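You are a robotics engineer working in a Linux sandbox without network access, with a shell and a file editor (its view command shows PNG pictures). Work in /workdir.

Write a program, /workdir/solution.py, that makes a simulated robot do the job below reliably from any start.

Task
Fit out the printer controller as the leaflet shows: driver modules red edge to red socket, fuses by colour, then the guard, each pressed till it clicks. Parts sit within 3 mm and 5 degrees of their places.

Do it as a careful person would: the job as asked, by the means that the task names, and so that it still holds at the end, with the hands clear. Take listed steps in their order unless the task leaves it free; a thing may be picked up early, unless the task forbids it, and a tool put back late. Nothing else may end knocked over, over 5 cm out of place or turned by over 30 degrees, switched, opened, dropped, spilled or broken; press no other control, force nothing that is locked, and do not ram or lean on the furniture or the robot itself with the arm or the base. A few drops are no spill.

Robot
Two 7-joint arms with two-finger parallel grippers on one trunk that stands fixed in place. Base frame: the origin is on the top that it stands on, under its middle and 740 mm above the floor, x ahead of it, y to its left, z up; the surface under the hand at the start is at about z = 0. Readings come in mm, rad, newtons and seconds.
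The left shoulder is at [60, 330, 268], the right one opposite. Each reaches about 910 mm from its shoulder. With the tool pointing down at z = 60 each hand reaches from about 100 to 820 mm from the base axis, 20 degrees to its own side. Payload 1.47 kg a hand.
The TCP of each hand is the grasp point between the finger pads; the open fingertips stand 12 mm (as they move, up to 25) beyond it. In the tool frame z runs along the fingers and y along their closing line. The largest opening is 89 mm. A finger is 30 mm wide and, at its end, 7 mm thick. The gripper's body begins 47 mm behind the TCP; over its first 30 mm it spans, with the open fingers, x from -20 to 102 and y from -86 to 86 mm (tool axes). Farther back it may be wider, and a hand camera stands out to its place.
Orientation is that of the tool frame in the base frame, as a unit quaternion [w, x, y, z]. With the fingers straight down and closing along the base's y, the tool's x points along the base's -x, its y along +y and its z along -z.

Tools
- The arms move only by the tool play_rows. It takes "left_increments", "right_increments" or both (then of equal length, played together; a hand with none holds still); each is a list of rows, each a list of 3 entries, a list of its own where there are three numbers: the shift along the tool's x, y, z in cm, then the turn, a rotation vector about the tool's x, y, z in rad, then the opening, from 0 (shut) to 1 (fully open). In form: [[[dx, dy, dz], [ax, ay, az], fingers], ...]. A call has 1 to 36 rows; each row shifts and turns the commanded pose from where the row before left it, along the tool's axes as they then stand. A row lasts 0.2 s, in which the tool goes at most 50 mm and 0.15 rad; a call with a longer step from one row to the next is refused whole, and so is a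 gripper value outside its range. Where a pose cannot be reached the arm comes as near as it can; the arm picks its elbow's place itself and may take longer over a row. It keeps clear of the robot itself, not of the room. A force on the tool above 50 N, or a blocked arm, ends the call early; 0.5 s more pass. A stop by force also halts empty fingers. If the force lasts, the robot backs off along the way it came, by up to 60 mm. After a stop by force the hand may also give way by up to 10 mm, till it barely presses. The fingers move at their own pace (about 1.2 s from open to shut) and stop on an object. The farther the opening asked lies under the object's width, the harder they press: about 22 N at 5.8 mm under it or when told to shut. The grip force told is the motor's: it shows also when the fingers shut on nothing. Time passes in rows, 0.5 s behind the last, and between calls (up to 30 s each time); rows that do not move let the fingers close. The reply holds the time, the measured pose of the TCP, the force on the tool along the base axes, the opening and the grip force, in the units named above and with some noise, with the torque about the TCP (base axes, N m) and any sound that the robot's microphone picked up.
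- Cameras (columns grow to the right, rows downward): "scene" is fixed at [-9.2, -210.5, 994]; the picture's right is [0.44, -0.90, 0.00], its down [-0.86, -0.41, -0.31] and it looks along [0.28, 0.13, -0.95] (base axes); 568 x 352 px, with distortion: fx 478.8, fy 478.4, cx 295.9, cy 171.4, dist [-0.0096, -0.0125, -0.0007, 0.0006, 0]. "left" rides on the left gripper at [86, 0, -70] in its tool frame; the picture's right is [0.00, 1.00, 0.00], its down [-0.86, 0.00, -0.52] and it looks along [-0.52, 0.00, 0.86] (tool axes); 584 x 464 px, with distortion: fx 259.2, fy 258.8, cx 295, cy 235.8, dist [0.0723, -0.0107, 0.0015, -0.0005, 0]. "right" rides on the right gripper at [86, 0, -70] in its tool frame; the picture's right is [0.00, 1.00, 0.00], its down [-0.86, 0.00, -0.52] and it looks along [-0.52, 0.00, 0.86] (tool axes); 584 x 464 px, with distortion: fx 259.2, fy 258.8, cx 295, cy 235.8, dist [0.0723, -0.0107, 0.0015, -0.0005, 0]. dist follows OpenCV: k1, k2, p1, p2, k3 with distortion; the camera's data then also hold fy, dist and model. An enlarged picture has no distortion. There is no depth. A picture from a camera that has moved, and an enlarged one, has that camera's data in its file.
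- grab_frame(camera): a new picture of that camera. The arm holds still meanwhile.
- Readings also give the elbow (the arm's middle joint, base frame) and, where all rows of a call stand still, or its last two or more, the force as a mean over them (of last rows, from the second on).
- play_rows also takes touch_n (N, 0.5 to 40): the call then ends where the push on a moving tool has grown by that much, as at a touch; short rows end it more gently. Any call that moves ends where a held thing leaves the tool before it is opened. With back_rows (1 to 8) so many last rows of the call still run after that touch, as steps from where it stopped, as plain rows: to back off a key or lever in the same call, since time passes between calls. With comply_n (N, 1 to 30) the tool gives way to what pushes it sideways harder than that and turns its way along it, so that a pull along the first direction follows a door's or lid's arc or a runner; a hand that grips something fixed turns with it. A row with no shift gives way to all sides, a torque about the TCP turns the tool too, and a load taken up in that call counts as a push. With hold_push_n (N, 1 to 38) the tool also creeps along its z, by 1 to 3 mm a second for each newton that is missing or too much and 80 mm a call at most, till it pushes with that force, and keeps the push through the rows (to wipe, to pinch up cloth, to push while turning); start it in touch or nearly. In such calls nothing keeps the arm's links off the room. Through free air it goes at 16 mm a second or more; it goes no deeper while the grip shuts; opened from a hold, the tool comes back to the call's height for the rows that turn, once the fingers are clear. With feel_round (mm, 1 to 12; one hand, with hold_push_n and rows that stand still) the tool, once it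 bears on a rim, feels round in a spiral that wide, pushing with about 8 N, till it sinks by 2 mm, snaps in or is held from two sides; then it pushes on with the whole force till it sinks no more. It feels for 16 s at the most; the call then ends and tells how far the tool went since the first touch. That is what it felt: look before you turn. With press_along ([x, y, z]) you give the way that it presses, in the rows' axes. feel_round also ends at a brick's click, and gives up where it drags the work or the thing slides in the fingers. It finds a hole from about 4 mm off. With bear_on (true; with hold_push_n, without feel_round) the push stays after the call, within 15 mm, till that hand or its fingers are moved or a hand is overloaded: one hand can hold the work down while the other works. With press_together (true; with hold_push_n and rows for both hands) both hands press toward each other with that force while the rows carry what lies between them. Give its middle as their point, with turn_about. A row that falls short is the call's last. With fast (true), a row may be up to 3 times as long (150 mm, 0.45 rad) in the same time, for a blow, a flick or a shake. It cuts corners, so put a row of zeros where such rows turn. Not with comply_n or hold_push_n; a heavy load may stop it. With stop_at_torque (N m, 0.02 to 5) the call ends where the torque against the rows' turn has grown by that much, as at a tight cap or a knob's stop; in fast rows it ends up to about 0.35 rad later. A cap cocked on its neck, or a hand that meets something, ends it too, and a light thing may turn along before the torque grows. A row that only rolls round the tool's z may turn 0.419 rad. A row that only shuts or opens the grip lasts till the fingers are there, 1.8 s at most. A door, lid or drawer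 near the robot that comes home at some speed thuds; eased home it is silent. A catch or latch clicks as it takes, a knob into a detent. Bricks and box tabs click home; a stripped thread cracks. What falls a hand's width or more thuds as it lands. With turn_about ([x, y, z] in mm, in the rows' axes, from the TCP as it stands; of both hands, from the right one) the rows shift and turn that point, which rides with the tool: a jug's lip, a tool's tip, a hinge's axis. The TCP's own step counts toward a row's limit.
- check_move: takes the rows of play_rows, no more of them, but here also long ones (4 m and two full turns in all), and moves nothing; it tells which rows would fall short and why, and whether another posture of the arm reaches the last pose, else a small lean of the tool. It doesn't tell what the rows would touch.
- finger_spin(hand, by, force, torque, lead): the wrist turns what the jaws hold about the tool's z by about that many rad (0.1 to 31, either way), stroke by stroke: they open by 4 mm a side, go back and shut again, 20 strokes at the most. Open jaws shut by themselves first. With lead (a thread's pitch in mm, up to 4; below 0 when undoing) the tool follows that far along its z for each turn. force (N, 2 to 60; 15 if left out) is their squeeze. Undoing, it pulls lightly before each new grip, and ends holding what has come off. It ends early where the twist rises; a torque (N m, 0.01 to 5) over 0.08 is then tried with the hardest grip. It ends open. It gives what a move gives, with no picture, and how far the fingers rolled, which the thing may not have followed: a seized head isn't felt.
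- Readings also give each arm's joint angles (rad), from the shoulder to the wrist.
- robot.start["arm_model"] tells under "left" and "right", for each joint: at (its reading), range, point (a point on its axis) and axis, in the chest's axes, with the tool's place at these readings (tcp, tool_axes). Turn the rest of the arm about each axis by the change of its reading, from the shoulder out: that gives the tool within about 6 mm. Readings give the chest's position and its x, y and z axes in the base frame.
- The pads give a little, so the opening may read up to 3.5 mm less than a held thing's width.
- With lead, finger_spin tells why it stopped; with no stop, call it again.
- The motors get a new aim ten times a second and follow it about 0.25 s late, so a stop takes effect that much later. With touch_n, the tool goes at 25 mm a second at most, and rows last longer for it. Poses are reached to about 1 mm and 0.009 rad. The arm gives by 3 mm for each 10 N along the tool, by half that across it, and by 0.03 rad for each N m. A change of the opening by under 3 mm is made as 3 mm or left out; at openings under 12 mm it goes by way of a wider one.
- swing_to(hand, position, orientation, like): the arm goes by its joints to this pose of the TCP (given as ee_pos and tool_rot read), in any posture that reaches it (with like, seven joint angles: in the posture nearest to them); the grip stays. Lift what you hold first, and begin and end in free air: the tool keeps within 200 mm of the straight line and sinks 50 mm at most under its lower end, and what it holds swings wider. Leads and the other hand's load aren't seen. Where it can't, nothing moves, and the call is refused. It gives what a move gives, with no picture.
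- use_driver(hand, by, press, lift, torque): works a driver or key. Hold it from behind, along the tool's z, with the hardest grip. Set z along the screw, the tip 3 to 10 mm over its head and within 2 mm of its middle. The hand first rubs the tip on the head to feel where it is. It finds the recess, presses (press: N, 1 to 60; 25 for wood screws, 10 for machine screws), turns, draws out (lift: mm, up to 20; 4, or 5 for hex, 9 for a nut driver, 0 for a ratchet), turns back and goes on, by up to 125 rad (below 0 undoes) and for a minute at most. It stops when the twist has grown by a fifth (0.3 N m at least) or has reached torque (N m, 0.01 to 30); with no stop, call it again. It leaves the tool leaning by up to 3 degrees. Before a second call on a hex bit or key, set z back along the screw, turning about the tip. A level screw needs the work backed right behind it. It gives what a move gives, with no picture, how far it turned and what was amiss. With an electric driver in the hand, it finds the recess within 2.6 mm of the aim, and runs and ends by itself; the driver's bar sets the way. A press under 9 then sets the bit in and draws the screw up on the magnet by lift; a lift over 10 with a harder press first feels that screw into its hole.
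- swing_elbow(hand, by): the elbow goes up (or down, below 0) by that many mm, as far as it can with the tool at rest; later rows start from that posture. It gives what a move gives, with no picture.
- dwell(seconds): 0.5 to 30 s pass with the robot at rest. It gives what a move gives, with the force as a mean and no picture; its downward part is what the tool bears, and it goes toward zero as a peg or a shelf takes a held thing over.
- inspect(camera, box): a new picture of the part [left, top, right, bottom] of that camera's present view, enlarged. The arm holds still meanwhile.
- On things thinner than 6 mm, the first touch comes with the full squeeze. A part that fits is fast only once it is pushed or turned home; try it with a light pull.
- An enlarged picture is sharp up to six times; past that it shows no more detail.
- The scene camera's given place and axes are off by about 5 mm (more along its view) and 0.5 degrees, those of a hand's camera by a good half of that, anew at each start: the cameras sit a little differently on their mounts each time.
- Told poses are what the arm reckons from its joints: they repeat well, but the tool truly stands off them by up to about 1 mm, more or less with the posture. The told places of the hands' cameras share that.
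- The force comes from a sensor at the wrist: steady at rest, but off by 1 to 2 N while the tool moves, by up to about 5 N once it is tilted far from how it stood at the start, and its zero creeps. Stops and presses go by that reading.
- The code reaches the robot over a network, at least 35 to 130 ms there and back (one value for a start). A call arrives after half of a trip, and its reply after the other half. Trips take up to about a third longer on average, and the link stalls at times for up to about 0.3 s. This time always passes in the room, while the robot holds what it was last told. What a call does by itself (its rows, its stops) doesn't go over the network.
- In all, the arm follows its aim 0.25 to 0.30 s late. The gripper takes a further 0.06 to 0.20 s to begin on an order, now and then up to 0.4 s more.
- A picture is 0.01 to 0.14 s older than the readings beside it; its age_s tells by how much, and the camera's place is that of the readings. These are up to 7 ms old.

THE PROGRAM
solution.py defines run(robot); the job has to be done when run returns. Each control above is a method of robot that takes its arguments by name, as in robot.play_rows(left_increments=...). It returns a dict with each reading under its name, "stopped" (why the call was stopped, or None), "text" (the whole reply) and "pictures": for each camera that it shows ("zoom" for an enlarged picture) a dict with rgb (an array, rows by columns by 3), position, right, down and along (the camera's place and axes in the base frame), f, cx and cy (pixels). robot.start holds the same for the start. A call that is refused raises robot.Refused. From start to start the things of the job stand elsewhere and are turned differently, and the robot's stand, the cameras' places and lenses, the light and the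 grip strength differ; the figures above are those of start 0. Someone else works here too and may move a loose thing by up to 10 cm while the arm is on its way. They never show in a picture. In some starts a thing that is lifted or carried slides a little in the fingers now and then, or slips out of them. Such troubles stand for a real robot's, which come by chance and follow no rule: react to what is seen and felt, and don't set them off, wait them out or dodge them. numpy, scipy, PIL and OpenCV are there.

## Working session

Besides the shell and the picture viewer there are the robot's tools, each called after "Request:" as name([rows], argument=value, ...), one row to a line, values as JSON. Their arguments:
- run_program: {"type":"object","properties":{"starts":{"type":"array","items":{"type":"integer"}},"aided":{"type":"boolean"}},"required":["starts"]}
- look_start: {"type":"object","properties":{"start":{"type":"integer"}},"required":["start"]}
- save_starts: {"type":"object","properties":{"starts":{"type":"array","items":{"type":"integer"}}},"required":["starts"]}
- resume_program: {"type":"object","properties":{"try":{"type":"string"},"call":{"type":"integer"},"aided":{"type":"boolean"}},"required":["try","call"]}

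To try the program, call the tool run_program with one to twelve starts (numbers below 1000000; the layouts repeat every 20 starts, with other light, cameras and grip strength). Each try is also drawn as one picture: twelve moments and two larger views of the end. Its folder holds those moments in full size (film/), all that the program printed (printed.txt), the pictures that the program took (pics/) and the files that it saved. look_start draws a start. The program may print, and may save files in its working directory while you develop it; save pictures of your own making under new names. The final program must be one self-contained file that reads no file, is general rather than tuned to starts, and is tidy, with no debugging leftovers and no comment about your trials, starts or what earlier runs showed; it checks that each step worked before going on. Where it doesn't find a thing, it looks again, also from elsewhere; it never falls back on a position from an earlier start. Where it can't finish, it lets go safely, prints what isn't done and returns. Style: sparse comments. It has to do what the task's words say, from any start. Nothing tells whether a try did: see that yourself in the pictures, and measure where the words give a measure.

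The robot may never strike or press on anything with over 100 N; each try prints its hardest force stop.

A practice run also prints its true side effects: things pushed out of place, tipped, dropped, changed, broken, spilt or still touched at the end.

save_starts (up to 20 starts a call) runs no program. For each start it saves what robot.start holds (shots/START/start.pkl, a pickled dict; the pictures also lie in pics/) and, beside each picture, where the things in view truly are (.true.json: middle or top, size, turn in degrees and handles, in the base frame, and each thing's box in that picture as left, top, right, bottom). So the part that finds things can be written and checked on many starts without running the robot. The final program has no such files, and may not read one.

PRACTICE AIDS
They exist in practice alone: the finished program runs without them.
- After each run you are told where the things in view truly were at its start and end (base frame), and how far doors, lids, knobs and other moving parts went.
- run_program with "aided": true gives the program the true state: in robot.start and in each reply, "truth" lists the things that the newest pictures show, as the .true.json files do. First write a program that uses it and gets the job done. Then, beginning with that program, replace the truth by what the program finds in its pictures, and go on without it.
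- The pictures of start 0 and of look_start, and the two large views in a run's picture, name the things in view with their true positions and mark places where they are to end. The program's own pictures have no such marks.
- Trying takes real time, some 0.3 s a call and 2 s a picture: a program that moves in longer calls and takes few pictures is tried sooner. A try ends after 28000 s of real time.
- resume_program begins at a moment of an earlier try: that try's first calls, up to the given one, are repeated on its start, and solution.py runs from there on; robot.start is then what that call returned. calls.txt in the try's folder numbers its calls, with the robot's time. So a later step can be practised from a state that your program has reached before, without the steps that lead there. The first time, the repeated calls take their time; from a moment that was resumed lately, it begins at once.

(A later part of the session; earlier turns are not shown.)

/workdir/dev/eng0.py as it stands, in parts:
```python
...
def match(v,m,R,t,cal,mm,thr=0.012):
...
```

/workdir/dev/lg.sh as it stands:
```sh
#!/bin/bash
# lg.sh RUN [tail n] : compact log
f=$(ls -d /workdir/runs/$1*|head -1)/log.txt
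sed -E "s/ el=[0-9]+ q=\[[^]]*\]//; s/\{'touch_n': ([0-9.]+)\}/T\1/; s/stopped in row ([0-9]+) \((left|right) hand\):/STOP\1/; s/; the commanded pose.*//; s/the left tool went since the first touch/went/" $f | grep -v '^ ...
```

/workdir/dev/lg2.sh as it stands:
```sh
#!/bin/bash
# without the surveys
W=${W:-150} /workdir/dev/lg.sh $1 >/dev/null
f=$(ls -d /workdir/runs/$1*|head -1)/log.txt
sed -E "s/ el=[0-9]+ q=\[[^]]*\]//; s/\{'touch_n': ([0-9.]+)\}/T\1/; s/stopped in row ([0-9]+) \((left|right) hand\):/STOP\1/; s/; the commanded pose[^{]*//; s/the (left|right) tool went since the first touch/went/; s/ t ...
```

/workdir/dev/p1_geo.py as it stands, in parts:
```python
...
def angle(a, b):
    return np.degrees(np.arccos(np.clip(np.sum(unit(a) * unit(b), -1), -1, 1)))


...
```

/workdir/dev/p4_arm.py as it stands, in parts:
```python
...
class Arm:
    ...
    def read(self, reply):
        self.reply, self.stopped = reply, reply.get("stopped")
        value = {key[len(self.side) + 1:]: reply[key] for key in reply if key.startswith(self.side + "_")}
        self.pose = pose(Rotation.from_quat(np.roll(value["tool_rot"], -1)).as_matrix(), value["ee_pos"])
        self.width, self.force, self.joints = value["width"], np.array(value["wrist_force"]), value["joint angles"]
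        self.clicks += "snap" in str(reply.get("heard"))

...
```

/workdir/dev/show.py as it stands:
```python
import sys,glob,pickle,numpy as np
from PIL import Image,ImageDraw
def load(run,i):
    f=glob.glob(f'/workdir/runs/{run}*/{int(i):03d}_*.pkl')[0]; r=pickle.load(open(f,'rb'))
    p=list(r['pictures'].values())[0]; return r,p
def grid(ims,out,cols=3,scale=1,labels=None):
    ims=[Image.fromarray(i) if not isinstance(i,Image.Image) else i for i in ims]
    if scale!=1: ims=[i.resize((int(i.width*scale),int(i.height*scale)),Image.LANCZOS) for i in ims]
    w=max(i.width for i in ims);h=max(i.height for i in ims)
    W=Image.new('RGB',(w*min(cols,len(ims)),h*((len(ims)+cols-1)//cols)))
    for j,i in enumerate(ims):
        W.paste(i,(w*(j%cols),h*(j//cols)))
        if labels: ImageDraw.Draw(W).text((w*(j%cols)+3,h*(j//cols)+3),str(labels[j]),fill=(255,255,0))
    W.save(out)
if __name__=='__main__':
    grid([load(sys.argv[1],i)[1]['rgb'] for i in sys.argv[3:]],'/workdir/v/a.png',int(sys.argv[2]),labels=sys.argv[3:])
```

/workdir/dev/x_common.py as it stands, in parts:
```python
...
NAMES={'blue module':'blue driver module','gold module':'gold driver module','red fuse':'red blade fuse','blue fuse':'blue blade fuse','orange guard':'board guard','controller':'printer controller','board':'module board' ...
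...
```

Request:
run_program(starts=[0,22,23,24,25,27], aided=true)

```text
start 0: the program ran to its end; ended at 799 s after 396 calls; force stops 0; side effects: none; picture: runs/019_start0/film.png
truly, at the start (base frame, mm): printer controller middle [304.0, -179.0, 40.0], turned -81.0 degrees; blue driver module middle [270.0, 28.0, 16.0], turned -145.0 degrees; blue driver module middle [219.0, -19.0, 16.0], turned -37.0 degrees; blue driver module middle [305.0, -15.0, 22.0], turned -90.0 degrees; gold driver module middle [233.0, 91.0, 11.0], turned 90.0 degrees; red blade fuse middle [315.0, 7.0, 11.0], turned 146.0 degrees; blue blade fuse middle [345.0, 45.0, 20.0], turned -90.0 degrees; board guard middle [275.0, -443.0, 20.0], turned -51.0 degrees; controller leaflet middle [499.0, -207.0, 133.0], turned -92.0 degrees; module board middle [290.0, 15.0, 10.0], turned -90.0 degrees; guard board middle [310.0, -415.0, 5.0], turned -87.0 degrees
truly, at the end (base frame, mm): printer controller middle [304.0, -179.0, 40.0], turned -81.0 degrees; blue driver module middle [324.0, -160.0, 53.0], turned -81.0 degrees; blue driver module middle [328.0, -192.0, 51.0], turned -81.0 degrees; blue driver module middle [319.0, -128.0, 53.0], turned -81.0 degrees; gold driver module middle [233.0, 92.0, 11.0], turned 90.0 degrees; red blade fuse middle [315.0, 8.0, 11.0], turned 146.0 degrees; blue blade fuse middle [345.0, 45.0, 20.0], turned -90.0 degrees; board guard middle [275.0, -443.0, 20.0], turned -51.0 degrees; guard board middle [310.0, -415.0, 5.0], turned -87.0 degrees
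trying again: the left arm was stopped: stopped in row 14 (left hand): the held thing left the tool; the commanded pose is now the measured one
trying again: the blue module is not in its seat
trying again: the left arm was stopped: out of reach
trying again: the left arm was stopped: out of reach
trying again: the left arm was stopped: out of reach
trying again: the left arm was stopped: out of reach
trying again: the left arm was stopped: out of reach
trying again: the left arm was stopped: out of reach
trying again: the left arm was stopped: out of reach
Not done: blue module, gold module, red fuse, blue fuse, orange guard
849s real, 799s sim, 90 pictures

start 22: the program ran to its end; ended at 1418 s after 717 calls; force stops 0; side effects: none; picture: runs/019_start22/film.png
truly, at the start (base frame, mm): printer controller middle [277.0, -72.0, 40.0], turned 168.0 degrees; blue driver module middle [332.0, 180.0, 16.0], turned -10.0 degrees; blue driver module middle [268.0, 53.0, 16.0], turned 11.0 degrees; blue driver module middle [309.0, 53.0, 16.0], turned 138.0 degrees; gold driver module middle [177.0, 153.0, 7.0], turned -179.0 degrees; red blade fuse middle [355.0, 37.0, 2.0], turned -69.0 degrees; blue blade fuse middle [345.0, 145.0, 20.0], turned -90.0 degrees; board guard middle [248.0, -365.0, 20.0], turned -71.0 degrees; controller leaflet middle [518.0, -217.0, 133.0], turned -89.0 degrees; guard board middle [288.0, -304.0, 5.0], turned -87.0 degrees; module board middle [290.0, 115.0, 10.0], turned -90.0 degrees
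truly, at the end (base frame, mm): printer controller middle [277.0, -72.0, 40.0], turned 168.0 degrees; blue driver module middle [320.0, -104.0, 53.0], turned 168.0 degrees; blue driver module middle [257.0, -90.0, 53.0], turned 168.0 degrees; blue driver module middle [288.0, -97.0, 53.0], turned 168.0 degrees; gold driver module middle [226.0, -83.0, 53.0], turned 168.0 degrees; red blade fuse middle [343.0, 13.0, 2.0], turned 8.0 degrees; blue blade fuse middle [345.0, 145.0, 20.0], turned -90.0 degrees; board guard middle [248.0, -365.0, 20.0], turned -71.0 degrees
trying again: the left arm was stopped: stopped in row 17 (left hand): the held thing left the tool; the commanded pose is now the measured one
trying again: the blue module is not in its seat
trying again: the red fuse does not lie in the fingers as it should
trying again: the left arm was stopped: stopped in row 4 (left hand): the held thing left the tool; the commanded pose is now the measured one
trying again: the red fuse is not in its seat
trying again: the left arm was stopped: stopped in row 4 (left hand): the held thing left the tool; the commanded pose is now the measured one
trying again: the red fuse is not in its seat
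trying again: the red fuse does not lie in the fingers as it should
trying again: the red fuse has turned in the fingers
trying again: the left arm was stopped: stopped in row 9 (left hand): the held thing left the tool; the commanded pose is now the measured one
trying again: the red fuse is not in its seat
Not done: red fuse, blue fuse, orange guard
1364s real, 1418s sim, 167 pictures

start 23: the program ran to its end; ended at 1224 s after 665 calls; force stops 0; side effects: none; picture: runs/019_start23/film.png
truly, at the start (base frame, mm): printer controller middle [306.0, -183.0, 40.0], turned 76.0 degrees; blue driver module middle [305.0, 54.0, 22.0], turned -85.0 degrees; blue driver module middle [231.0, -30.0, 16.0], turned 139.0 degrees; blue driver module middle [334.0, -34.0, 16.0], turned 76.0 degrees; gold driver module middle [248.0, 73.0, 16.0], turned -136.0 degrees; red blade fuse middle [351.0, -2.0, 20.0], turned -85.0 degrees; blue blade fuse middle [344.0, 89.0, 11.0], turned 65.0 degrees; board guard middle [288.0, -453.0, 20.0], turned 106.0 degrees; controller leaflet middle [516.0, -227.0, 133.0], turned -87.0 degrees; module board middle [293.0, 23.0, 10.0], turned -85.0 degrees; guard board middle [309.0, -424.0, 5.0], turned -99.0 degrees
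truly, at the end (base frame, mm): printer controller middle [306.0, -183.0, 40.0], turned 75.0 degrees; blue driver module middle [272.0, -224.0, 53.0], turned 75.0 degrees; blue driver module middle [280.0, -193.0, 53.0], turned 75.0 degrees; blue driver module middle [288.0, -162.0, 53.0], turned 76.0 degrees; gold driver module middle [297.0, -131.0, 53.0], turned 76.0 degrees; red blade fuse middle [420.0, -274.0, 8.0], turned -88.0 degrees; blue blade fuse middle [344.0, 89.0, 11.0], turned 65.0 degrees; board guard middle [288.0, -453.0, 20.0], turned 106.0 degrees; guard board middle [309.0, -424.0, 5.0], turned -99.0 degrees
trying again: the left arm was stopped: out of reach
trying again: the red fuse is not in its seat
trying again: no red fuse is to be seen
trying again: the left arm was stopped: out of reach
trying again: no red fuse is to be seen
trying again: no red fuse is to be seen
trying again: no red fuse is to be seen
trying again: no red fuse is to be seen
trying again: no red fuse is to be seen
Not done: red fuse, blue fuse, orange guard
1152s real, 1224s sim, 177 pictures

start 24: the program ran to its end; ended at 1826 s after 938 calls; force stops 0; side effects: none; picture: runs/019_start24/film.png
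truly, at the start (base frame, mm): printer controller middle [258.0, -156.0, 40.0], turned -175.0 degrees; blue driver module middle [329.0, 73.0, 16.0], turned -178.0 degrees; blue driver module middle [227.0, -12.0, 16.0], turned -172.0 degrees; blue driver module middle [282.0, 29.0, 16.0], turned 112.0 degrees; gold driver module middle [232.0, 80.0, 16.0], turned 110.0 degrees; red blade fuse middle [370.0, -24.0, 2.0], turned 64.0 degrees; blue blade fuse middle [387.0, 28.0, 2.0], turned 4.0 degrees; board guard middle [250.0, -460.0, 20.0], turned 111.0 degrees; controller leaflet middle [487.0, -264.0, 133.0], turned -91.0 degrees; module board middle [282.0, 38.0, 10.0], turned -106.0 degrees; guard board middle [289.0, -407.0, 5.0], turned -95.0 degrees
truly, at the end (base frame, mm): printer controller middle [256.0, -159.0, 40.0], turned -177.0 degrees; blue driver module middle [241.0, -182.0, 53.0], turned -177.0 degrees; blue driver module middle [273.0, -180.0, 53.0], turned -177.0 degrees; blue driver module middle [305.0, -179.0, 53.0], turned -177.0 degrees; gold driver module middle [209.0, -183.0, 53.0], turned -177.0 degrees; red blade fuse middle [307.0, -133.0, 51.0], turned 3.0 degrees; blue blade fuse middle [270.0, -135.0, 51.0], turned 3.0 degrees; board guard middle [256.0, -159.0, 83.0], turned -177.0 degrees; guard board middle [289.0, -407.0, 5.0], turned -95.0 degrees
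trying again: the left arm was stopped: stopped in row 19 (left hand): the held thing left the tool; the commanded pose is now the measured one
trying again: the gold module is not in its seat
trying again: the right arm was stopped: stopped in row 5 (right hand): the held thing left the tool; the commanded pose is now the measured one
trying again: the orange guard is not in its seat
trying again: the controller is no longer where it was
trying again: the controller is not to be seen
trying again: the controller is not to be seen
trying again: the controller is not to be seen
trying again: the controller is not to be seen
trying again: the controller is not to be seen
trying again: the controller is not to be seen
Not done: orange guard
1685s real, 1826s sim, 226 pictures

start 25: the program ran to its end; ended at 1059 s after 511 calls; force stops 0; side effects: none; picture: runs/019_start25/film.png
truly, at the start (base frame, mm): printer controller middle [219.0, -141.0, 40.0], turned -116.0 degrees; blue driver module middle [243.0, 66.0, 16.0], turned -164.0 degrees; blue driver module middle [205.0, 52.0, 22.0], turned -93.0 degrees; blue driver module middle [262.0, 29.0, 16.0], turned 23.0 degrees; gold driver module middle [209.0, 112.0, 22.0], turned -93.0 degrees; red blade fuse middle [295.0, 47.0, 20.0], turned -93.0 degrees; blue blade fuse middle [315.0, 118.0, 11.0], turned 5.0 degrees; board guard middle [263.0, -475.0, 20.0], turned 165.0 degrees; controller leaflet middle [448.0, -147.0, 133.0], turned -88.0 degrees; module board middle [242.0, 80.0, 10.0], turned -93.0 degrees; guard board middle [245.0, -381.0, 5.0], turned -91.0 degrees
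truly, at the end (base frame, mm): printer controller middle [219.0, -141.0, 40.0], turned -116.0 degrees; blue driver module middle [246.0, -136.0, 51.0], turned -116.0 degrees; blue driver module middle [260.0, -108.0, 53.0], turned -116.0 degrees; blue driver module middle [262.0, 29.0, 16.0], turned 23.0 degrees; gold driver module middle [209.0, 112.0, 22.0], turned -93.0 degrees; red blade fuse middle [295.0, 47.0, 20.0], turned -93.0 degrees; blue blade fuse middle [315.0, 118.0, 11.0], turned 5.0 degrees; board guard middle [263.0, -475.0, 20.0], turned 165.0 degrees; guard board middle [245.0, -381.0, 5.0], turned -91.0 degrees
trying again: the controller is no longer where it was
trying again: the left arm was stopped: out of reach
trying again: the left arm was stopped: out of reach
trying again: the left arm was stopped: out of reach
trying again: the left arm was stopped: out of reach
trying again: the left arm was stopped: out of reach
trying again: the controller is no longer where it was
trying again: the left arm was stopped: out of reach
trying again: the left arm was stopped: out of reach
trying again: the left arm was stopped: out of reach
trying again: the controller is no longer where it was
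trying again: the left arm was stopped: out of reach
trying again: the left arm was stopped: out of reach
trying again: the left arm was stopped: out of reach
trying again: the controller is no longer where it was
trying again: the left arm was stopped: out of reach
Not done: blue module, blue module, gold module, red fuse, blue fuse, orange guard
1100s real, 1059s sim, 121 pictures

start 27: the program ran to its end; ended at 2186 s after 1173 calls; force stops 0; side effects: none; picture: runs/019_start27/film.png
truly, at the start (base frame, mm): printer controller middle [226.0, -179.0, 40.0], turned -102.0 degrees; blue driver module middle [228.0, 58.0, 16.0], turned -64.0 degrees; blue driver module middle [166.0, 40.0, 16.0], turned 149.0 degrees; blue driver module middle [242.0, 5.0, 22.0], turned -109.0 degrees; gold driver module middle [163.0, 104.0, 10.0], turned 168.0 degrees; red blade fuse middle [302.0, -26.0, 8.0], turned 15.0 degrees; blue blade fuse middle [316.0, 69.0, 11.0], turned -109.0 degrees; board guard middle [221.0, -489.0, 20.0], turned -148.0 degrees; controller leaflet middle [462.0, -247.0, 133.0], turned -92.0 degrees; module board middle [237.0, 38.0, 10.0], turned -109.0 degrees; guard board middle [243.0, -434.0, 5.0], turned -94.0 degrees
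truly, at the end (base frame, mm): printer controller middle [226.0, -179.0, 40.0], turned -102.0 degrees; blue driver module middle [244.0, -199.0, 53.0], turned -102.0 degrees; blue driver module middle [251.0, -168.0, 53.0], turned -101.0 degrees; blue driver module middle [257.0, -136.0, 53.0], turned -102.0 degrees; gold driver module middle [238.0, -230.0, 53.0], turned -102.0 degrees; red blade fuse middle [481.0, 422.0, 2.0], turned 180.0 degrees; blue blade fuse middle [390.0, 288.0, 2.0], turned 162.0 degrees; board guard middle [221.0, -489.0, 20.0], turned -148.0 degrees; guard board middle [243.0, -434.0, 5.0], turned -94.0 degrees
trying again: the left arm was stopped: stopped in row 19 (left hand): the held thing left the tool; the commanded pose is now the measured one
trying again: the blue module is not in its seat
trying again: the left arm was stopped: out of reach
trying again: the controller is no longer where it was
trying again: the left arm was stopped: out of reach
trying again: the fingers did not close squarely on the blue fuse
Not done: red fuse, blue fuse, orange guard
1955s real, 2186s sim, 234 pictures
```

```bash
cd /workdir/dev; ./lg2.sh 019_start0 | head -230 | tail -150
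```

```text
 refit controller 0.92 d=[-0.02 0.28 0.11] 0.0deg zoom#33
[135] l 3 T4 p=[323.2, -159.6, 90.5] w=14.8/19 F=[0.1, -0.1, 0.1] 
 track blue module 0.89 d=[-0.16 -0. 0.03] 0.4deg zoom#34
< check_held 0s G [ 0.3 0.2 21. ] turned 0.4
 refit controller 0.93 d=[-0.1 0. -0.01] 0.0deg zoom#34
[138] l 3 T4 p=[323.1, -159.4, 90.6] w=14.8/19 F=[0.0, -0.1, 0.0] 
< line_up 10s miss [ 0.18 0.29 -10.85] 0.2deg
 height 10.85
[139] l 14 T3.5 p=[323.5, -159.5, 86.7] w=14.8/18 F=[-0.1, 0.4, 0.6] STOP6
 height 6.95
[140] l 10 PUSH20 p=[323.1, -157.7, 78.2] w=14.8/19 F=[0.0, 0.1, 0.4] STOP10 sank{'went': [-0.9, 1.7, -6.8], 'heard': 'snap'}
[141] l 4 p=[323.1, -157.7, 78.2] w=24.0/0 F=[-0.1, -0.2, 0.1] 
[142] l 7 p=[322.9, -157.8, 102.9] w=24.0/0 F=[-0.2, -0.2, 0.1] 
< insert 25s 
 refit controller 0.63 d=[ 0.43 -0.65 -0.04] 0.0deg zoom#36
 track blue module 0.77 d=[ 0.01 0.1 -0.28] 0.9deg zoom#36
< is_home 8s True off [ 0.01 0.18 -0.32] tilt 1.1
< secure 8s 
< plan 9s blue module at [223. -22. 16.] tilt 98 -> lay axis 1 w 20.4 open 29.4 lean 3 twist 29 hold at [ 5. 0. 19.2] phi 95
[151] l 11 p=[213.1, -13.9, 119.6] w=29.6/0 F=[-0.1, -0.3, 0.1] 
[152] l 14 T5 p=[213.8, -14.4, 61.0] w=29.6/0 F=[-0.2, -0.5, 0.2] 
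 track blue module 0.95 d=[ 0.17 -0.02 -0.13] 0.3deg zoom#37
[154] l 6 T4 p=[213.9, -14.8, 45.5] w=29.6/0 F=[-0.1, -0.3, 0.1] 
[155] l 15 T3.5 p=[214.3, -15.6, 34.5] w=29.6/0 F=[0.1, -0.1, 0.7] STOP15
[156] l 4 p=[214.3, -15.7, 35.0] w=20.4/19 F=[0.0, -0.7, 1.9] 
[157] l 7 p=[213.7, -15.0, 59.7] w=20.4/19 F=[-0.1, -0.3, 0.1] 
[158] l 5 p=[213.8, -14.8, 79.7] w=20.4/19 F=[0.1, -0.2, -0.1] 
 track blue module 0.89 d=[ 0.15 -0.38 -0.35] 0.3deg zoom#38
< check_held 1s G [ 4. 0.2 18.5] turned 0.5
[162] l 19 p=[353.9, 222.5, 81.9] w=10.9/0 F=[-0.1, -0.2, 0.1] STOP14 the held thing left the tool
!!! TROUBLE in deliver: the left arm was stopped: STOP14 the held thing left the tool
[163] l 4 p=[354.0, 222.7, 81.9] w=16.0/0 F=[0.0, -0.4, 0.2] 
[164] l 7 p=[354.1, 222.4, 106.5] w=15.6/0 F=[0.1, -0.1, -0.1] 
[167] l 35 p=[270.2, 0.1, 329.9] w=15.6/0 F=[0.2, -0.5, 0.2] 
 locate controller 0.81 [ 304. -179. 39.] zoom#40
 locate leaflet 0.75 [ 404. -205. 0.] zoom#40
 locate board 0.73 [290. 15. 9.] zoom#40
 refit controller 0.73 d=[-0.37 0.12 0.36] 0.1deg zoom#42
 track blue module 0.31 d=[-0.08 0.07 -0.02] 0.6deg zoom#42
 refit controller 0.61 d=[ 0.05 -0.12 0.11] 0.0deg zoom#43
 track blue module 0.32 d=[ 0.26 -0.58 -3.87] 1.0deg zoom#43
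 refit controller 0.63 d=[-0.19 0.1 0.22] 0.2deg zoom#44
 track blue module 0.24 d=[0.04 0.06 0.04] 0.6deg zoom#44
!!! TROUBLE in is_home: the blue module is not in its seat z#44
< survey 69s 
< plan 3s blue module at [448. 261. 7.] tilt 97 -> stand axis 1 w 15.0 open 24.0 lean 62 twist 47 hold at [-9. 0. 26.7] phi 35
[213] l 19 p=[432.2, 250.4, 80.3] w=24.5/0 F=[-0.1, -0.4, 0.0] 
[214] l 8 T5 p=[431.9, 250.8, 52.3] w=24.5/0 F=[0.0, -0.5, -0.1] 
 track blue module 0.81 d=[ 0.21 -0.26 -0.03] 0.4deg zoom#55
[216] l 6 T4 p=[432.4, 250.5, 37.4] w=24.5/0 F=[-0.1, -0.4, 0.1] 
[218] l 12 T3.5 p=[432.5, 251.0, 27.3] w=24.5/0 F=[0.3, -0.6, 0.1] 
[219] l 4 p=[432.5, 251.0, 27.4] w=15.1/21 F=[0.2, -0.2, 0.4] 
[220] l 7 p=[433.2, 250.1, 51.5] w=15.1/21 F=[-0.1, -0.6, 0.0] 
[221] l 5 p=[433.0, 250.7, 71.6] w=15.1/21 F=[-0.1, -0.3, -0.2] 
 track blue module 0.80 d=[0.26 0.17 0.11] 0.8deg zoom#56
< check_held 1s G [-9.3 0. 26.5] turned 1.0
[225] l 19 p=[405.6, 302.2, 87.9] w=15.1/21 F=[0.4, -0.3, 0.5] 
[226] l 8 T5 p=[405.8, 302.0, 61.2] w=15.1/20 F=[0.2, 0.0, 0.7] 
 track blue module 0.92 d=[ 0.08 -0.06 -0.07] 0.8deg zoom#57
< check_held 1s G [-9.3 0. 26.5] turned 1.0
[228] l 8 T4 p=[405.9, 302.7, 40.2] w=15.1/21 F=[0.3, 0.1, 0.3] 
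 height 6.80
[229] l 12 T3.5 p=[405.9, 302.5, 33.7] w=15.1/22 F=[0.4, -0.2, 0.9] STOP10
 height 0.30
[230] l 4 p=[405.9, 302.5, 33.6] w=24.0/0 F=[0.3, -0.2, 0.3] 
[231] l 7 p=[405.2, 302.3, 58.4] w=24.0/0 F=[0.2, -0.1, 0.4] 
 find blue module 2 [391. 286. 17.] 0.90 248 tilt 0 zoom#59
< plan 2s blue module at [390. 286. 17.] tilt 0 -> seat axis 1 w 15.0 open 24.0 lean 0 twist -126 hold at [ 5. 0. 21.5] phi 0
[240] l 27 p=[393.7, 289.9, 79.8] w=23.6/0 F=[0.4, -0.6, 0.1] 
[241] l 6 T5 p=[393.8, 290.3, 64.0] w=23.6/0 F=[0.2, -0.4, 0.2] 
 track blue module 0.95 d=[0.03 0.07 0.01] 0.2deg zoom#60
[243] l 6 T4 p=[394.3, 290.5, 48.8] w=23.6/0 F=[0.3, -0.6, 0.3] 
[246] l 13 T3.5 p=[393.7, 289.7, 37.8] w=23.6/0 F=[0.1, -0.6, 0.3] 
[247] l 4 p=[393.6, 289.7, 37.8] w=14.8/18 F=[0.2, -0.7, 0.2] 
[248] l 7 p=[393.5, 289.9, 62.7] w=14.8/18 F=[0.2, -0.4, -0.1] 
[249] l 5 p=[393.4, 289.8, 82.8] w=14.8/19 F=[0.1, -0.3, 0.0] 
 track blue module 0.81 d=[0. 0.14 0.05] 0.3deg zoom#61
< check_held 1s G [ 5.2 0. 21. ] turned 0.3
[253] l 10 p=[393.7, 288.3, 401.0] w=14.8/18 F=[0.1, -0.4, -0.3] 
[254] l 0 {'hand': 'left', 'position': [340.0, 280.0, 400.0], 'orientation': [0.0, 0.9960992860926269, -0.08823951635043689, 0.0], 'like': [0.17670885
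[256] l 27 p=[327.2, -185.6, 106.0] w=14.8/19 F=[0.2, -0.2, 0.2] 
 track blue module 0.88 d=[-0.19 0.09 0.08] 0.5deg zoom#62
< check_held 0s G [ 5.2 0. 21. ] turned 0.3
 refit controller 0.93 d=[-0.17 -0.25 -0.12] 0.0deg zoom#62
[258] l 7 T4 p=[327.7, -185.7, 87.5] w=14.8/19 F=[0.3, -0.4, 0.1] 
 track blue module 0.89 d=[-0.16 0.09 0.07] 0.4deg zoom#63
< check_held 0s G [ 5.2 0. 21. ] turned 0.3
 refit controller 0.96 d=[0.03 0.03 0. ] 0.0deg zoom#63
< line_up 15s miss [ 0.18 0.21 -8.12] 0.1deg
 height 8.12
[264] l 12 T3.5 p=[327.6, -186.4, 85.6] w=14.8/19 F=[0.2, -0.4, 1.2] STOP6
[265] l 3 p=[327.5, -186.4, 85.9] w=14.8/18 F=[-0.1, -0.4, 0.7] 
 height 6.42
[266] l 10 PUSH20 p=[327.8, -187.9, 79.2] w=14.8/19 F=[-0.3, 0.1, 0.5] STOP10 sank{'went': [0.2, -1.2, -5.9], 'heard': 'snap'}
[267] l 4 p=[327.8, -187.9, 79.2] w=24.0/0 F=[0.2, -0.5, 0.4] 
[268] l 7 p=[328.1, -187.8, 103.8] w=24.0/0 F=[-0.1, -0.5, -0.1] 
< insert 42s 
 refit controller 0.67 d=[-0.21 -0.32 0.4 ] 0.0deg zoom#65
 track blue module 0.79 d=[ 0.22 -0.66 -0.09] 2.5deg zoom#65
< is_home 9s False off [ 0.16 0.14 -0.02] tilt 3.5
[276] l 11 p=[328.1, -191.9, 97.1] w=0.0/18 F=[0.4, -0.5, 0.3] 
[277] l 13 T3.5 p=[328.2, -192.3, 89.9] w=0.0/18 F=[0.2, 0.0, 0.8] STOP12
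[278] l 14 PUSH28 p=[327.5, -193.6, 87.8] w=0.0/17 F=[-6.0, 11.4, 26.6] 
[279] l 8 p=[327.8, -192.4, 91.1] w=0.0/18 F=[0.1, -0.3, 0.0] 
!!! TROUBLE in secure: the left arm was stopped: out of reach z#65
[280] l 4 p=[327.9, -192.4, 91.1] w=4.1/0 F=[0.2, -0.4, 0.1] 
[281] l 7 p=[328.2, -192.7, 116.8] w=4.1/0 F=[0.1, -0.5, 0.0] 
[284] l 19 p=[270.1, -0.1, 330.8] w=4.1/0 F=[0.3, -0.7, 0.3] 
 locate controller 0.77 [ 304. -179. 39.] zoom#67
 locate leaflet 0.97 [ 406. -205. 0.] zoom#67
 locate board 0.74 [290. 15. 9.] zoom#67
 refit controller 0.65 d=[-0.15 0.17 0.32] 0.0deg zoom#69
 track blue module 0.82 d=[-0.51 -0.15 -1.7 ] 2.1deg zoom#69
< is_home 12s False off [ 0.06 0.08 -1.65] tilt 5.4
[294] l 11 p=[327.4, -192.6, 96.3] w=0.0/18 F=[0.2, -0.5, -0.1] 
[295] l 13 T3.5 p=[327.7, -193.1, 88.1] w=0.0/18 F=[-0.3, 0.1, 2.6] 
[296] l 4 p=[327.6, -193.1, 88.1] w=0.0/18 F=[-0.3, 0.5, 3.0] 
[297] l 4 p=[327.7, -193.1, 89.1] w=0.0/18 F=[0.1, -0.4, -0.1] 
[298] l 14 PUSH28 p=[328.6, -193.5, 86.8] w=0.0/16 F=[-6.1, 12.9, 27.8] 
[299] l 8 p=[328.3, -192.8, 91.1] w=0.0/17 F=[0.5, -0.4, -0.1] 
!!! TROUBLE in secure: the left arm was stopped: out of reach z#69
[300] l 4 p=[328.3, -192.8, 91.0] w=4.1/0 F=[0.3, -0.4, 0.1] 
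[301] l 7 p=[328.2, -192.7, 115.8] w=4.1/0 F=[-0.1, -0.2, -0.2] 
[304] l 19 p=[270.1, 0.2, 329.6] w=4.1/0 F=[0.1, -0.3, 0.1] 
 locate controller 0.78 [ 305. -179. 39.] zoom#71
 locate leaflet 0.96 [ 407. -204. 0.] zoom#71
 locate board 0.75 [291. 15. 9.] zoom#71
 refit controller 0.65 d=[-0.85 -0.05 0.08] 0.1deg zoom#73
 track blue module 0.83 d=[ 0.32 0.43 -0.91] 3.3deg zoom#73
< is_home 10s False off [ 0.16 0. -2.63] tilt 2.0
[314] l 11 p=[327.3, -192.2, 94.3] w=0.0/16 F=[0.0, -0.4, 0.1] 
[315] l 13 T3.5 p=[327.4, -192.3, 87.1] w=0.0/16 F=[0.3, -0.2, 0.5] STOP11
[316] l 14 PUSH28 p=[327.5, -192.7, 86.6] w=0.0/16 F=[-7.0, 14.4, 27.6] 
[317] l 8 p=[327.6, -192.8, 89.8] w=0.0/16 F=[0.0, -0.7, 0.1] 
!!! TROUBLE in secure: the left arm was stopped: out of reach z#73
[318] l 4 p=[327.5, -192.8, 89.8] w=4.1/0 F=[0.1, -0.5, 0.0] 
[319] l 7 p=[327.4, -192.3, 115.3] w=4.1/0 F=[0.2, -0.2, -0.2] 
[322] l 19 p=[270.3, 0.6, 330.4] w=4.1/0 F=[0.2, -0.6, 0.0] 
 locate controller 0.79 [ 304. -179. 39.] zoom#75
 locate leaflet 0.96 [ 406. -205. 0.] zoom#75
 locate board 0.75 [290. 15. 9.] zoom#75
 refit controller 0.66 d=[-0.03 0. -0.01] 0.0deg zoom#77
 track blue module 0.81 d=[-0.04 0.37 -0.06] 0.3deg zoom#77
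< is_home 10s False off [-0.19 -0.01 -2.72] tilt 1.6
[332] l 11 p=[327.9, -190.7, 94.7] w=0.0/18 F=[0.3, -0.5, 0.1] 
[333] l 13 T3.5 p=[327.9, -190.6, 86.9] w=0.0/18 F=[-0.1, -0.3, 0.9] STOP12
[334] l 3 p=[327.9, -190.7, 86.9] w=0.0/18 F=[0.0, -0.4, 0.5] 
[335] l 14 PUSH28 p=[328.2, -191.6, 86.5] w=0.0/16 F=[-7.4, 13.2, 28.6] 
[336] l 8 p=[327.8, -191.2, 89.6] w=0.0/18 F=[0.3, -0.4, 0.2] 
!!! TROUBLE in secure: the left arm was stopped: out of reach z#77
```

```bash
cd /workdir/dev; cat > t_seat.py <<'E'
from t_common import *
import re
for run in sys.argv[1:]:
  for d in sorted(glob.glob(f'/workdir/runs/{run}*')):
    L=open(d+'/log.txt').read().split('\n'); last={}
    for i,l in enumerate(L):
        if l.startswith('< line_up'): last['miss']=l.split('miss')[1]
        if l.startswith('   height'): last['h']=l.split()[1]
        if 'hold_push_n' in l:
            last['went']=(re.findall(r"touch': (\[.*?\])",l) or [''])[0]+(' SNAP' if 'snap' in l else ' --')+(' feel' if 'feel' in l else ' top')
            if 'snap' not in l and 'feel' in l: print(d[-8:],last)
        m=re.match(r'\s+track (\w+ \w+) .*zoom#(\d+)',l)
        if m: name,z=m[1],int(m[2])
        if l.startswith('< is_home') and last:
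            r,p=load(d.split('/')[-1],z)
            c=[t for t in r['truth'] if t['name']=='printer controller']
            eye=np.array(p['position']); al=np.array(p['along'])
            t=min([t for t in r['truth'] if t['name']==NAMES[name]],key=lambda t:angle(np.array(t['centre'])-eye,al))
            print(d[-8:],name,*last.values(),'|',l[12:].split('s',1)[1],'| true z',t['centre'][2],'tilt',t['tilt'],'yaw',(t['yaw']-c[0]['yaw']+90)%180-90 if c else '?'); last={}
E
python3 t_seat.py 019 | cut -c1-200
```

```text
Traceback (most recent call last):
  File "/workdir/dev/t_seat.py", line 19, in <module>
    print(d[-8:],name,*last.values(),'|',l[12:].split('s',1)[1],'| true z',t['centre'][2],'tilt',t['tilt'],'yaw',(t['yaw']-c[0]['yaw']+90)%180-90 if c else '?'); last={}
                                         ~~~~~~~~~~~~~~~~~~~^^^
IndexError: list index out of range
```

```bash
cd /workdir/dev; sed -i "s/l\[12:\].split('s',1)\[1\]/l[10:]/; s/l.startswith('< is_home') and last/l.startswith('< is_home') and 'went' in last/" t_seat.py; python3 t_seat.py 019 | cut -c1-200
```

```text
9_start0 blue module  [-0.46 -0.17 -8.76] 0.4deg 7.56 [-0.5, 0.0, -6.1] SNAP feel | 7s True off [0.12 0.19 0.03] tilt 0.6 | true z 53.0 tilt 1 yaw 0.0
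9_start0 blue module 6.95  [  0.18   0.29 -10.85] 0.2deg [-0.9, 1.7, -6.8] SNAP feel | 8s True off [ 0.01  0.18 -0.32] tilt 1.1 | true z 53.0 tilt 1 yaw 0.0
9_start0 blue module 6.42  [ 0.18  0.21 -8.12] 0.1deg [0.2, -1.2, -5.9] SNAP feel | 9s False off [ 0.16  0.14 -0.02] tilt 3.5 | true z 54.0 tilt 3 yaw 0.0
9_start0 blue module  -- top | 12s False off [ 0.06  0.08 -1.65] tilt 5.4 | true z 52.0 tilt 5 yaw -1.0
9_start0 blue module  -- top | 10s False off [ 0.16  0.   -2.63] tilt 2.0 | true z 51.0 tilt 1 yaw 0.0
9_start0 blue module  -- top | 10s False off [-0.19 -0.01 -2.72] tilt 1.6 | true z 51.0 tilt 1 yaw 0.0
9_start0 blue module  -- top | 9s False off [ 0.19  0.01 -2.57] tilt 1.1 | true z 51.0 tilt 0 yaw 0.0
9_start0 blue module  -- top | 10s False off [ 0.38  0.08 -2.73] tilt 1.1 | true z 51.0 tilt 1 yaw 0.0
9_start0 blue module  -- top | 9s False off [ 0.11  0.05 -2.37] tilt 1.3 | true z 51.0 tilt 0 yaw 0.0
_start22 blue module 7.72  [-0.27  0.2  -9.32] 0.3deg [-0.9, 1.5, -8.5] SNAP feel | 8s True off [ 0.08  0.07 -0.31] tilt 1.0 | true z 53.0 tilt 1 yaw 0.0
_start22 blue module 6.72  [ 0.01  0.01 -9.52] 0.6deg [0.0, 0.9, -6.1] SNAP feel | 9s True off [ 0.01  0.3  -0.33] tilt 0.8 | true z 53.0 tilt 0 yaw 0.0
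_start22 blue module 6.44  [ 0.12 -0.06 -7.84] 0.1deg [0.2, 0.6, -5.7] SNAP feel | 12s True off [ 0.04  0.28 -0.36] tilt 1.0 | true z 53.0 tilt 1 yaw 0.0
_start22 gold module 6.71  [-0.31 -0.23 -8.41] 1.2deg [0.1, 0.9, -6.0] SNAP feel | 7s True off [-0.03  0.19 -0.42] tilt 0.7 | true z 53.0 tilt 0 yaw 0.0
_start23 blue module  [ 0.28  0.01 -9.34] 0.2deg 6.84 [0.0, 0.6, -5.4] SNAP feel | 10s True off [ 0.32 -0.14 -0.44] tilt 2.5 | true z 53.0 tilt 2 yaw -1.0
_start23 blue module 5.82  [-0.12 -0.31 -9.73] 0.2deg [-1.3, 1.5, -6.2] SNAP feel | 10s True off [ 0.11 -0.01 -0.42] tilt 0.3 | true z 53.0 tilt 1 yaw 0.0
_start23 blue module 7.16  [ 0.33  0.32 -8.66] 0.3deg [-0.2, 0.4, -5.6] SNAP feel | 7s True off [ 0.01 -0.15 -0.46] tilt 0.6 | true z 53.0 tilt 0 yaw 1.0
_start23 gold module 5.72  [-0.22 -0.19 -9.22] 0.4deg [-0.6, 1.5, -6.1] SNAP feel | 13s True off [-0.03 -0.08 -0.41] tilt 1.6 | true z 53.0 tilt 2 yaw 1.0
_start23 {'miss': ' [  0.22  -0.31 -10.5 ] 0.4deg', 'h': '7.30', 'went': '[2.3, -0.3, -3.6] -- feel'}
_start23 red fuse  [  0.22  -0.31 -10.5 ] 0.4deg 7.30 [2.3, -0.3, -3.6] -- feel | 6s False off [-0.13 -0.13  3.63] tilt 1.3 | true z 55.0 tilt 1 yaw 1.0
_start24 blue module 5.90  [-0.1  -0.63 -9.3 ] 0.6deg [0.6, 0.5, -7.2] SNAP feel | 8s True off [ 0.05  0.18 -0.49] tilt 1.8 | true z 53.0 tilt 1 yaw 0.0
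_start24 blue module 8.02  [ 0.56 -0.21 -8.72] 0.6deg [-0.6, 0.6, -6.4] SNAP feel | 8s True off [ 0.07 -0.02 -0.28] tilt 0.2 | true z 53.0 tilt 0 yaw 0.0
_start24 blue module 6.63  [ 0.14 -0.02 -9.13] 0.4deg [0.0, 0.8, -6.3] SNAP feel | 6s True off [ 0.02  0.04 -0.34] tilt 0.4 | true z 53.0 tilt 0 yaw 0.0
_start24 gold module 6.59  [-0.05 -0.08 -7.89] 0.6deg [-0.4, 0.6, -6.2] SNAP feel | 7s True off [ 0.08  0.16 -0.54] tilt 0.6 | true z 53.0 tilt 0 yaw 0.0
_start24 red fuse 6.67  [-0.31 -0.13 -9.57] 0.2deg [-0.6, 0.4, -6.2] SNAP feel | 7s True off [-0.34  0.29  0.2 ] tilt 0.4 | true z 51.0 tilt 0 yaw 0.0
_start24 blue fuse 6.92  [-0.31  0.32 -9.72] 0.5deg [-0.2, 0.2, -5.8] SNAP feel | 7s True off [ 0.29  0.02 -0.25] tilt 0.5 | true z 51.0 tilt 1 yaw 0.0
_start25 blue module  [ 0.24  0.26 -8.16] 0.5deg 6.36 [-3.1, 0.8, -6.8] SNAP feel | 14s False off [ 0.02  0.04 -0.38] tilt 1.1 | true z 53.0 tilt 1 yaw 0.0
_start25 blue module  -- top | 12s False off [ 0.02  0.09 -0.5 ] tilt 0.6 | true z 53.0 tilt 1 yaw 0.0
_start25 blue module  -- top | 12s False off [ 0.02 -0.04 -0.43] tilt 0.9 | true z 53.0 tilt 1 yaw 0.0
_start25 blue module  -- top | 13s False off [ 0.06  0.09 -0.53] tilt 0.4 | true z 53.0 tilt 1 yaw 0.0
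_start25 blue module  -- top | 16s False off [ 0.26 -0.37  0.55] tilt 1.7 | true z 53.0 tilt 1 yaw 0.0
_start25 blue module  -- top | 16s True off [ 0.42 -0.24  0.62] tilt 0.6 | true z 53.0 tilt 0 yaw 0.0
_start25 {'h': '5.31', 'miss': ' [ 0.22 -0.06 -9.01] 0.1deg', 'went': '[-1.7, -2.2, -9.2] -- feel'}
_start25 {'h': '4.88', 'miss': ' [-0.09  0.35 -8.28] 0.3deg', 'went': '[-0.9, -3.6, -9.6] -- feel'}
_start25 blue module 5.95  [-0.01  0.14 -9.95] 0.6deg [-2.3, 1.8, -7.5] SNAP feel | 7s False off [ 0.05 -2.64 -0.22] tilt 0.5 | true z 53.0 tilt 0 yaw 0.0
_start25 blue module  -- top | 15s False off [ 0.22 -0.23 -2.61] tilt 1.6 | true z 51.0 tilt 2 yaw 0.0
_start25 blue module  -- top | 12s False off [ 0.01 -0.1  -2.65] tilt 1.1 | true z 51.0 tilt 1 yaw 0.0
_start25 blue module  -- top | 10s False off [ 0.03 -0.14 -2.74] tilt 1.1 | true z 51.0 tilt 1 yaw 0.0
_start25 blue module  -- top | 11s False off [ 0.29 -0.27 -2.6 ] tilt 1.2 | true z 51.0 tilt 0 yaw 0.0
_start25 blue module  -- top | 14s False off [ 0.01 -0.17 -2.76] tilt 0.8 | true z 51.0 tilt 0 yaw 0.0
_start25 blue module  -- top | 10s False off [ 0.25 -0.24 -2.6 ] tilt 1.0 | true z 51.0 tilt 0 yaw 0.0
_start27 blue module  [ 0.15 -0.28 -9.84] 0.4deg 7.54 [0.0, -0.1, -5.3] SNAP feel | 8s True off [-0.04  0.16 -0.43] tilt 0.6 | true z 53.0 tilt 1 yaw 0.0
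_start27 blue module 8.07  [-0.31  0.18 -8.77] 0.3deg [-1.2, -0.7, -6.9] SNAP feel | 8s True off [ 0.12  0.01 -0.35] tilt 1.3 | true z 53.0 tilt 1 yaw 1.0
_start27 {'h': '7.38', 'miss': ' [ 0.18 -0.18 -8.58] 0.4deg', 'went': '[-0.8, 0.5, -3.4] -- feel'}
_start27 blue module 6.72  [-0.04  0.08 -8.92] 0.5deg [-0.3, 1.2, -6.3] SNAP feel | 7s True off [ 0.04 -0.18 -0.53] tilt 0.9 | true z 53.0 tilt 1 yaw 0.0
_start27 {'h': '7.76', 'miss': ' [  0.19   0.18 -10.16] 0.6deg', 'went': '[-0.4, 2.7, -4.0] -- feel'}
_start27 gold module 7.76  [  0.19   0.18 -10.16] 0.6deg [-0.4, 2.7, -4.0] -- feel | 7s False off [-0.55  0.19  1.89] tilt 6.7 | true z 55.0 tilt 7 yaw 0.0
_start27 gold module  SNAP top | 11s False off [ 0.36  0.11 -0.31] tilt 4.6 | true z 53.0 tilt 1 yaw 0.0
_start27 gold module  -- top | 11s True off [-0.03  0.39 -0.19] tilt 1.2 | true z 53.0 tilt 1 yaw 0.0
```

```bash
cd /workdir/dev; ./lg.sh 019_start25 | grep -E "controller|TROUBLE|PUSH|hold_push|^< (plan|calib)" | cut -c1-170 | head -70
```

```text
   locate controller 0.55 [ 224. -140.   39.] zoom#1
< calibrate 43s 
   locate controller 0.71 [ 220. -141.   39.] zoom#6
< plan 4s blue module at [205.  52.  27.] tilt 1 -> seat axis 1 w 15.0 open 24.0 lean 1 twist -31 hold at [ 0.   0.  21.5] phi 0
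   refit controller 0.62 d=[ 0.55 -1.01 -0.32] 0.5deg zoom#21
   refit controller 0.60 d=[-0.05  0.63 -0.02] 0.4deg zoom#22
[79] l 10 {'hold_push_n': 20, 'feel_round': 2.5} t=160.3 p=[258.6, -107.6, 78.6] w=14.7/22 F=[0.4, -0.2, 0.8] STOP10 it sank and bears again, or is held from two sides
   refit controller 0.27 d=[-0.49 -0.16  0.09] 1.0deg zoom#24
!!! TROUBLE in is_home: the controller is no longer where it was z#24
   locate controller 0.73 [ 220. -141.   39.] zoom#26
   refit controller 0.67 d=[-1.88 -0.21  0.05] 0.5deg zoom#28
[103] l 14 {'hold_push_n': 28} t=208.6 p=[259.4, -107.6, 87.8] w=0.0/17 F=[-6.2, 14.4, 28.8]  
!!! TROUBLE in secure: the left arm was stopped: out of reach z#28
   locate controller 0.70 [ 220. -141.   39.] zoom#30
   refit controller 0.84 d=[-1.78 -0.25  0.26] 0.5deg zoom#32
[124] l 14 {'hold_push_n': 28} t=254.8 p=[259.2, -108.3, 87.9] w=0.0/17 F=[-4.5, 12.4, 26.8]  
!!! TROUBLE in secure: the left arm was stopped: out of reach z#32
   locate controller 0.67 [ 219. -141.   39.] zoom#34
   refit controller 0.61 d=[-0.93 -0.09  0.03] 0.5deg zoom#36
[143] l 14 {'hold_push_n': 28} t=298.3 p=[258.6, -107.9, 87.8] w=0.0/17 F=[-5.7, 13.8, 28.0]  
!!! TROUBLE in secure: the left arm was stopped: out of reach z#36
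   locate controller 0.72 [ 220. -141.   39.] zoom#38
   refit controller 0.63 d=[-1.61  0.38  0.  ] 0.5deg zoom#40
[163] l 14 {'hold_push_n': 28} t=342.8 p=[259.6, -107.8, 87.7] w=0.0/17 F=[-5.0, 12.1, 27.9]  
!!! TROUBLE in secure: the left arm was stopped: out of reach z#40
   locate controller 0.69 [ 220. -140.   39.] zoom#42
   refit controller 0.44 d=[-1.01 -0.58 -0.63] 0.9deg zoom#44
[181] l 14 {'hold_push_n': 28} t=384.0 p=[259.0, -108.1, 87.8] w=0.0/17 F=[-6.2, 12.5, 28.4]  
!!! TROUBLE in secure: the left arm was stopped: out of reach z#44
   locate controller 0.74 [ 220. -142.   39.] zoom#46
   refit controller 0.39 d=[ 0.28 -0.37  0.26] 0.3deg zoom#48
!!! TROUBLE in is_home: the controller is no longer where it was z#48
   locate controller 0.66 [ 219. -142.   39.] zoom#50
   refit controller 0.41 d=[-0.14  0.23  0.36] 0.5deg zoom#52
   locate controller 0.72 [ 219. -141.   39.] zoom#54
< plan 19s blue module at [238.  65.  16.] tilt 95 -> lay axis 2 w 23.0 open 32.0 lean 5 twist -19 hold at [ 5.   0.  21.4] phi 90
< plan 4s blue module at [387. 321.   7.] tilt 97 -> stand axis 1 w 15.0 open 24.0 lean 57 twist 85 hold at [-9.   0.  27.5] phi 40
< plan 2s blue module at [344. 334.  17.] tilt 1 -> seat axis 1 w 15.0 open 24.0 lean 1 twist -91 hold at [ 0.   0.  21.5] phi 0
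   refit controller 0.46 d=[-0.25 -0.72  0.21] 0.3deg zoom#77
   refit controller 0.42 d=[ 0.8  -0.97  0.4 ] 0.9deg zoom#78
   refit controller 0.57 d=[ 0.12 -0.32  0.39] 0.7deg zoom#79
[341] l 10 {'hold_push_n': 20, 'feel_round': 2.5} t=686.7 p=[244.7, -141.1, 77.4] w=14.7/19 F=[-0.7, 0.8, 3.4] STOP10 it sank and bears again, or is held from two sides
   refit controller 0.65 d=[-0.07  0.22  0.07] 0.2deg zoom#81
   refit controller 0.54 d=[ 0.03  0.   -0.01] 0.1deg zoom#82
[348] l 10 {'hold_push_n': 20, 'feel_round': 2.5} t=698.8 p=[245.7, -142.2, 76.1] w=14.7/20 F=[-0.6, -0.3, 0.5] STOP10 it sank and bears again, or is held from two sides
   refit controller 0.67 d=[ 0.1  -0.01  0.01] 0.4deg zoom#84
   refit controller 0.65 d=[ 0.18  0.36 -0.57] 0.5deg zoom#85
[355] l 10 {'hold_push_n': 20, 'feel_round': 2.5} t=715.8 p=[244.7, -136.0, 77.0] w=14.7/20 F=[0.8, -0.9, 1.1] STOP10 it sank and bears again, or is held from two sides
   refit controller 0.44 d=[ 0.36 -0.31 -0.07] 0.4deg zoom#87
[367] l 14 {'hold_push_n': 28} t=739.8 p=[245.0, -137.7, 86.8] w=0.0/17 F=[-2.7, 11.2, 27.3]  
!!! TROUBLE in secure: the left arm was stopped: out of reach z#87
   locate controller 0.76 [ 220. -141.   39.] zoom#89
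   refit controller 0.62 d=[-2.35 -0.27  0.18] 0.5deg zoom#91
   refit controller 0.57 d=[ 0.05 -0.26  0.09] 0.2deg zoom#92
[388] l 14 {'hold_push_n': 28} t=787.5 p=[245.1, -136.7, 85.9] w=0.0/17 F=[-4.7, 14.1, 27.9]  
!!! TROUBLE in secure: the left arm was stopped: out of reach z#92
   locate controller 0.73 [ 219. -141.   39.] zoom#94
   refit controller 0.73 d=[-1.56 -0.41  0.38] 0.6deg zoom#96
[406] l 14 {'hold_push_n': 28} t=828.7 p=[244.1, -137.1, 85.7] w=0.0/17 F=[-5.2, 14.3, 28.3]  
!!! TROUBLE in secure: the left arm was stopped: out of reach z#96
   locate controller 0.74 [ 220. -141.   39.] zoom#98
   refit controller 0.36 d=[ 0.46 -0.7   0.08] 0.3deg zoom#100
!!! TROUBLE in is_home: the controller is no longer where it was z#100
   locate controller 0.73 [ 220. -141.   39.] zoom#102
   refit controller 0.68 d=[-1.83  0.34  0.34] 0.4deg zoom#104
[435] l 14 {'hold_push_n': 28} t=892.5 p=[244.8, -138.1, 85.8] w=0.0/16 F=[-5.7, 14.4, 27.6]  
!!! TROUBLE in secure: the left arm was stopped: out of reach z#104
   locate controller 0.69 [ 220. -141.   39.] zoom#106
   refit controller 0.59 d=[-1.79  0.37  0.05] 0.4deg zoom#108
[455] l 14 {'hold_push_n': 28} t=936.2 p=[245.6, -137.5, 85.8] w=0.0/18 F=[-4.4, 12.5, 26.9]  
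```

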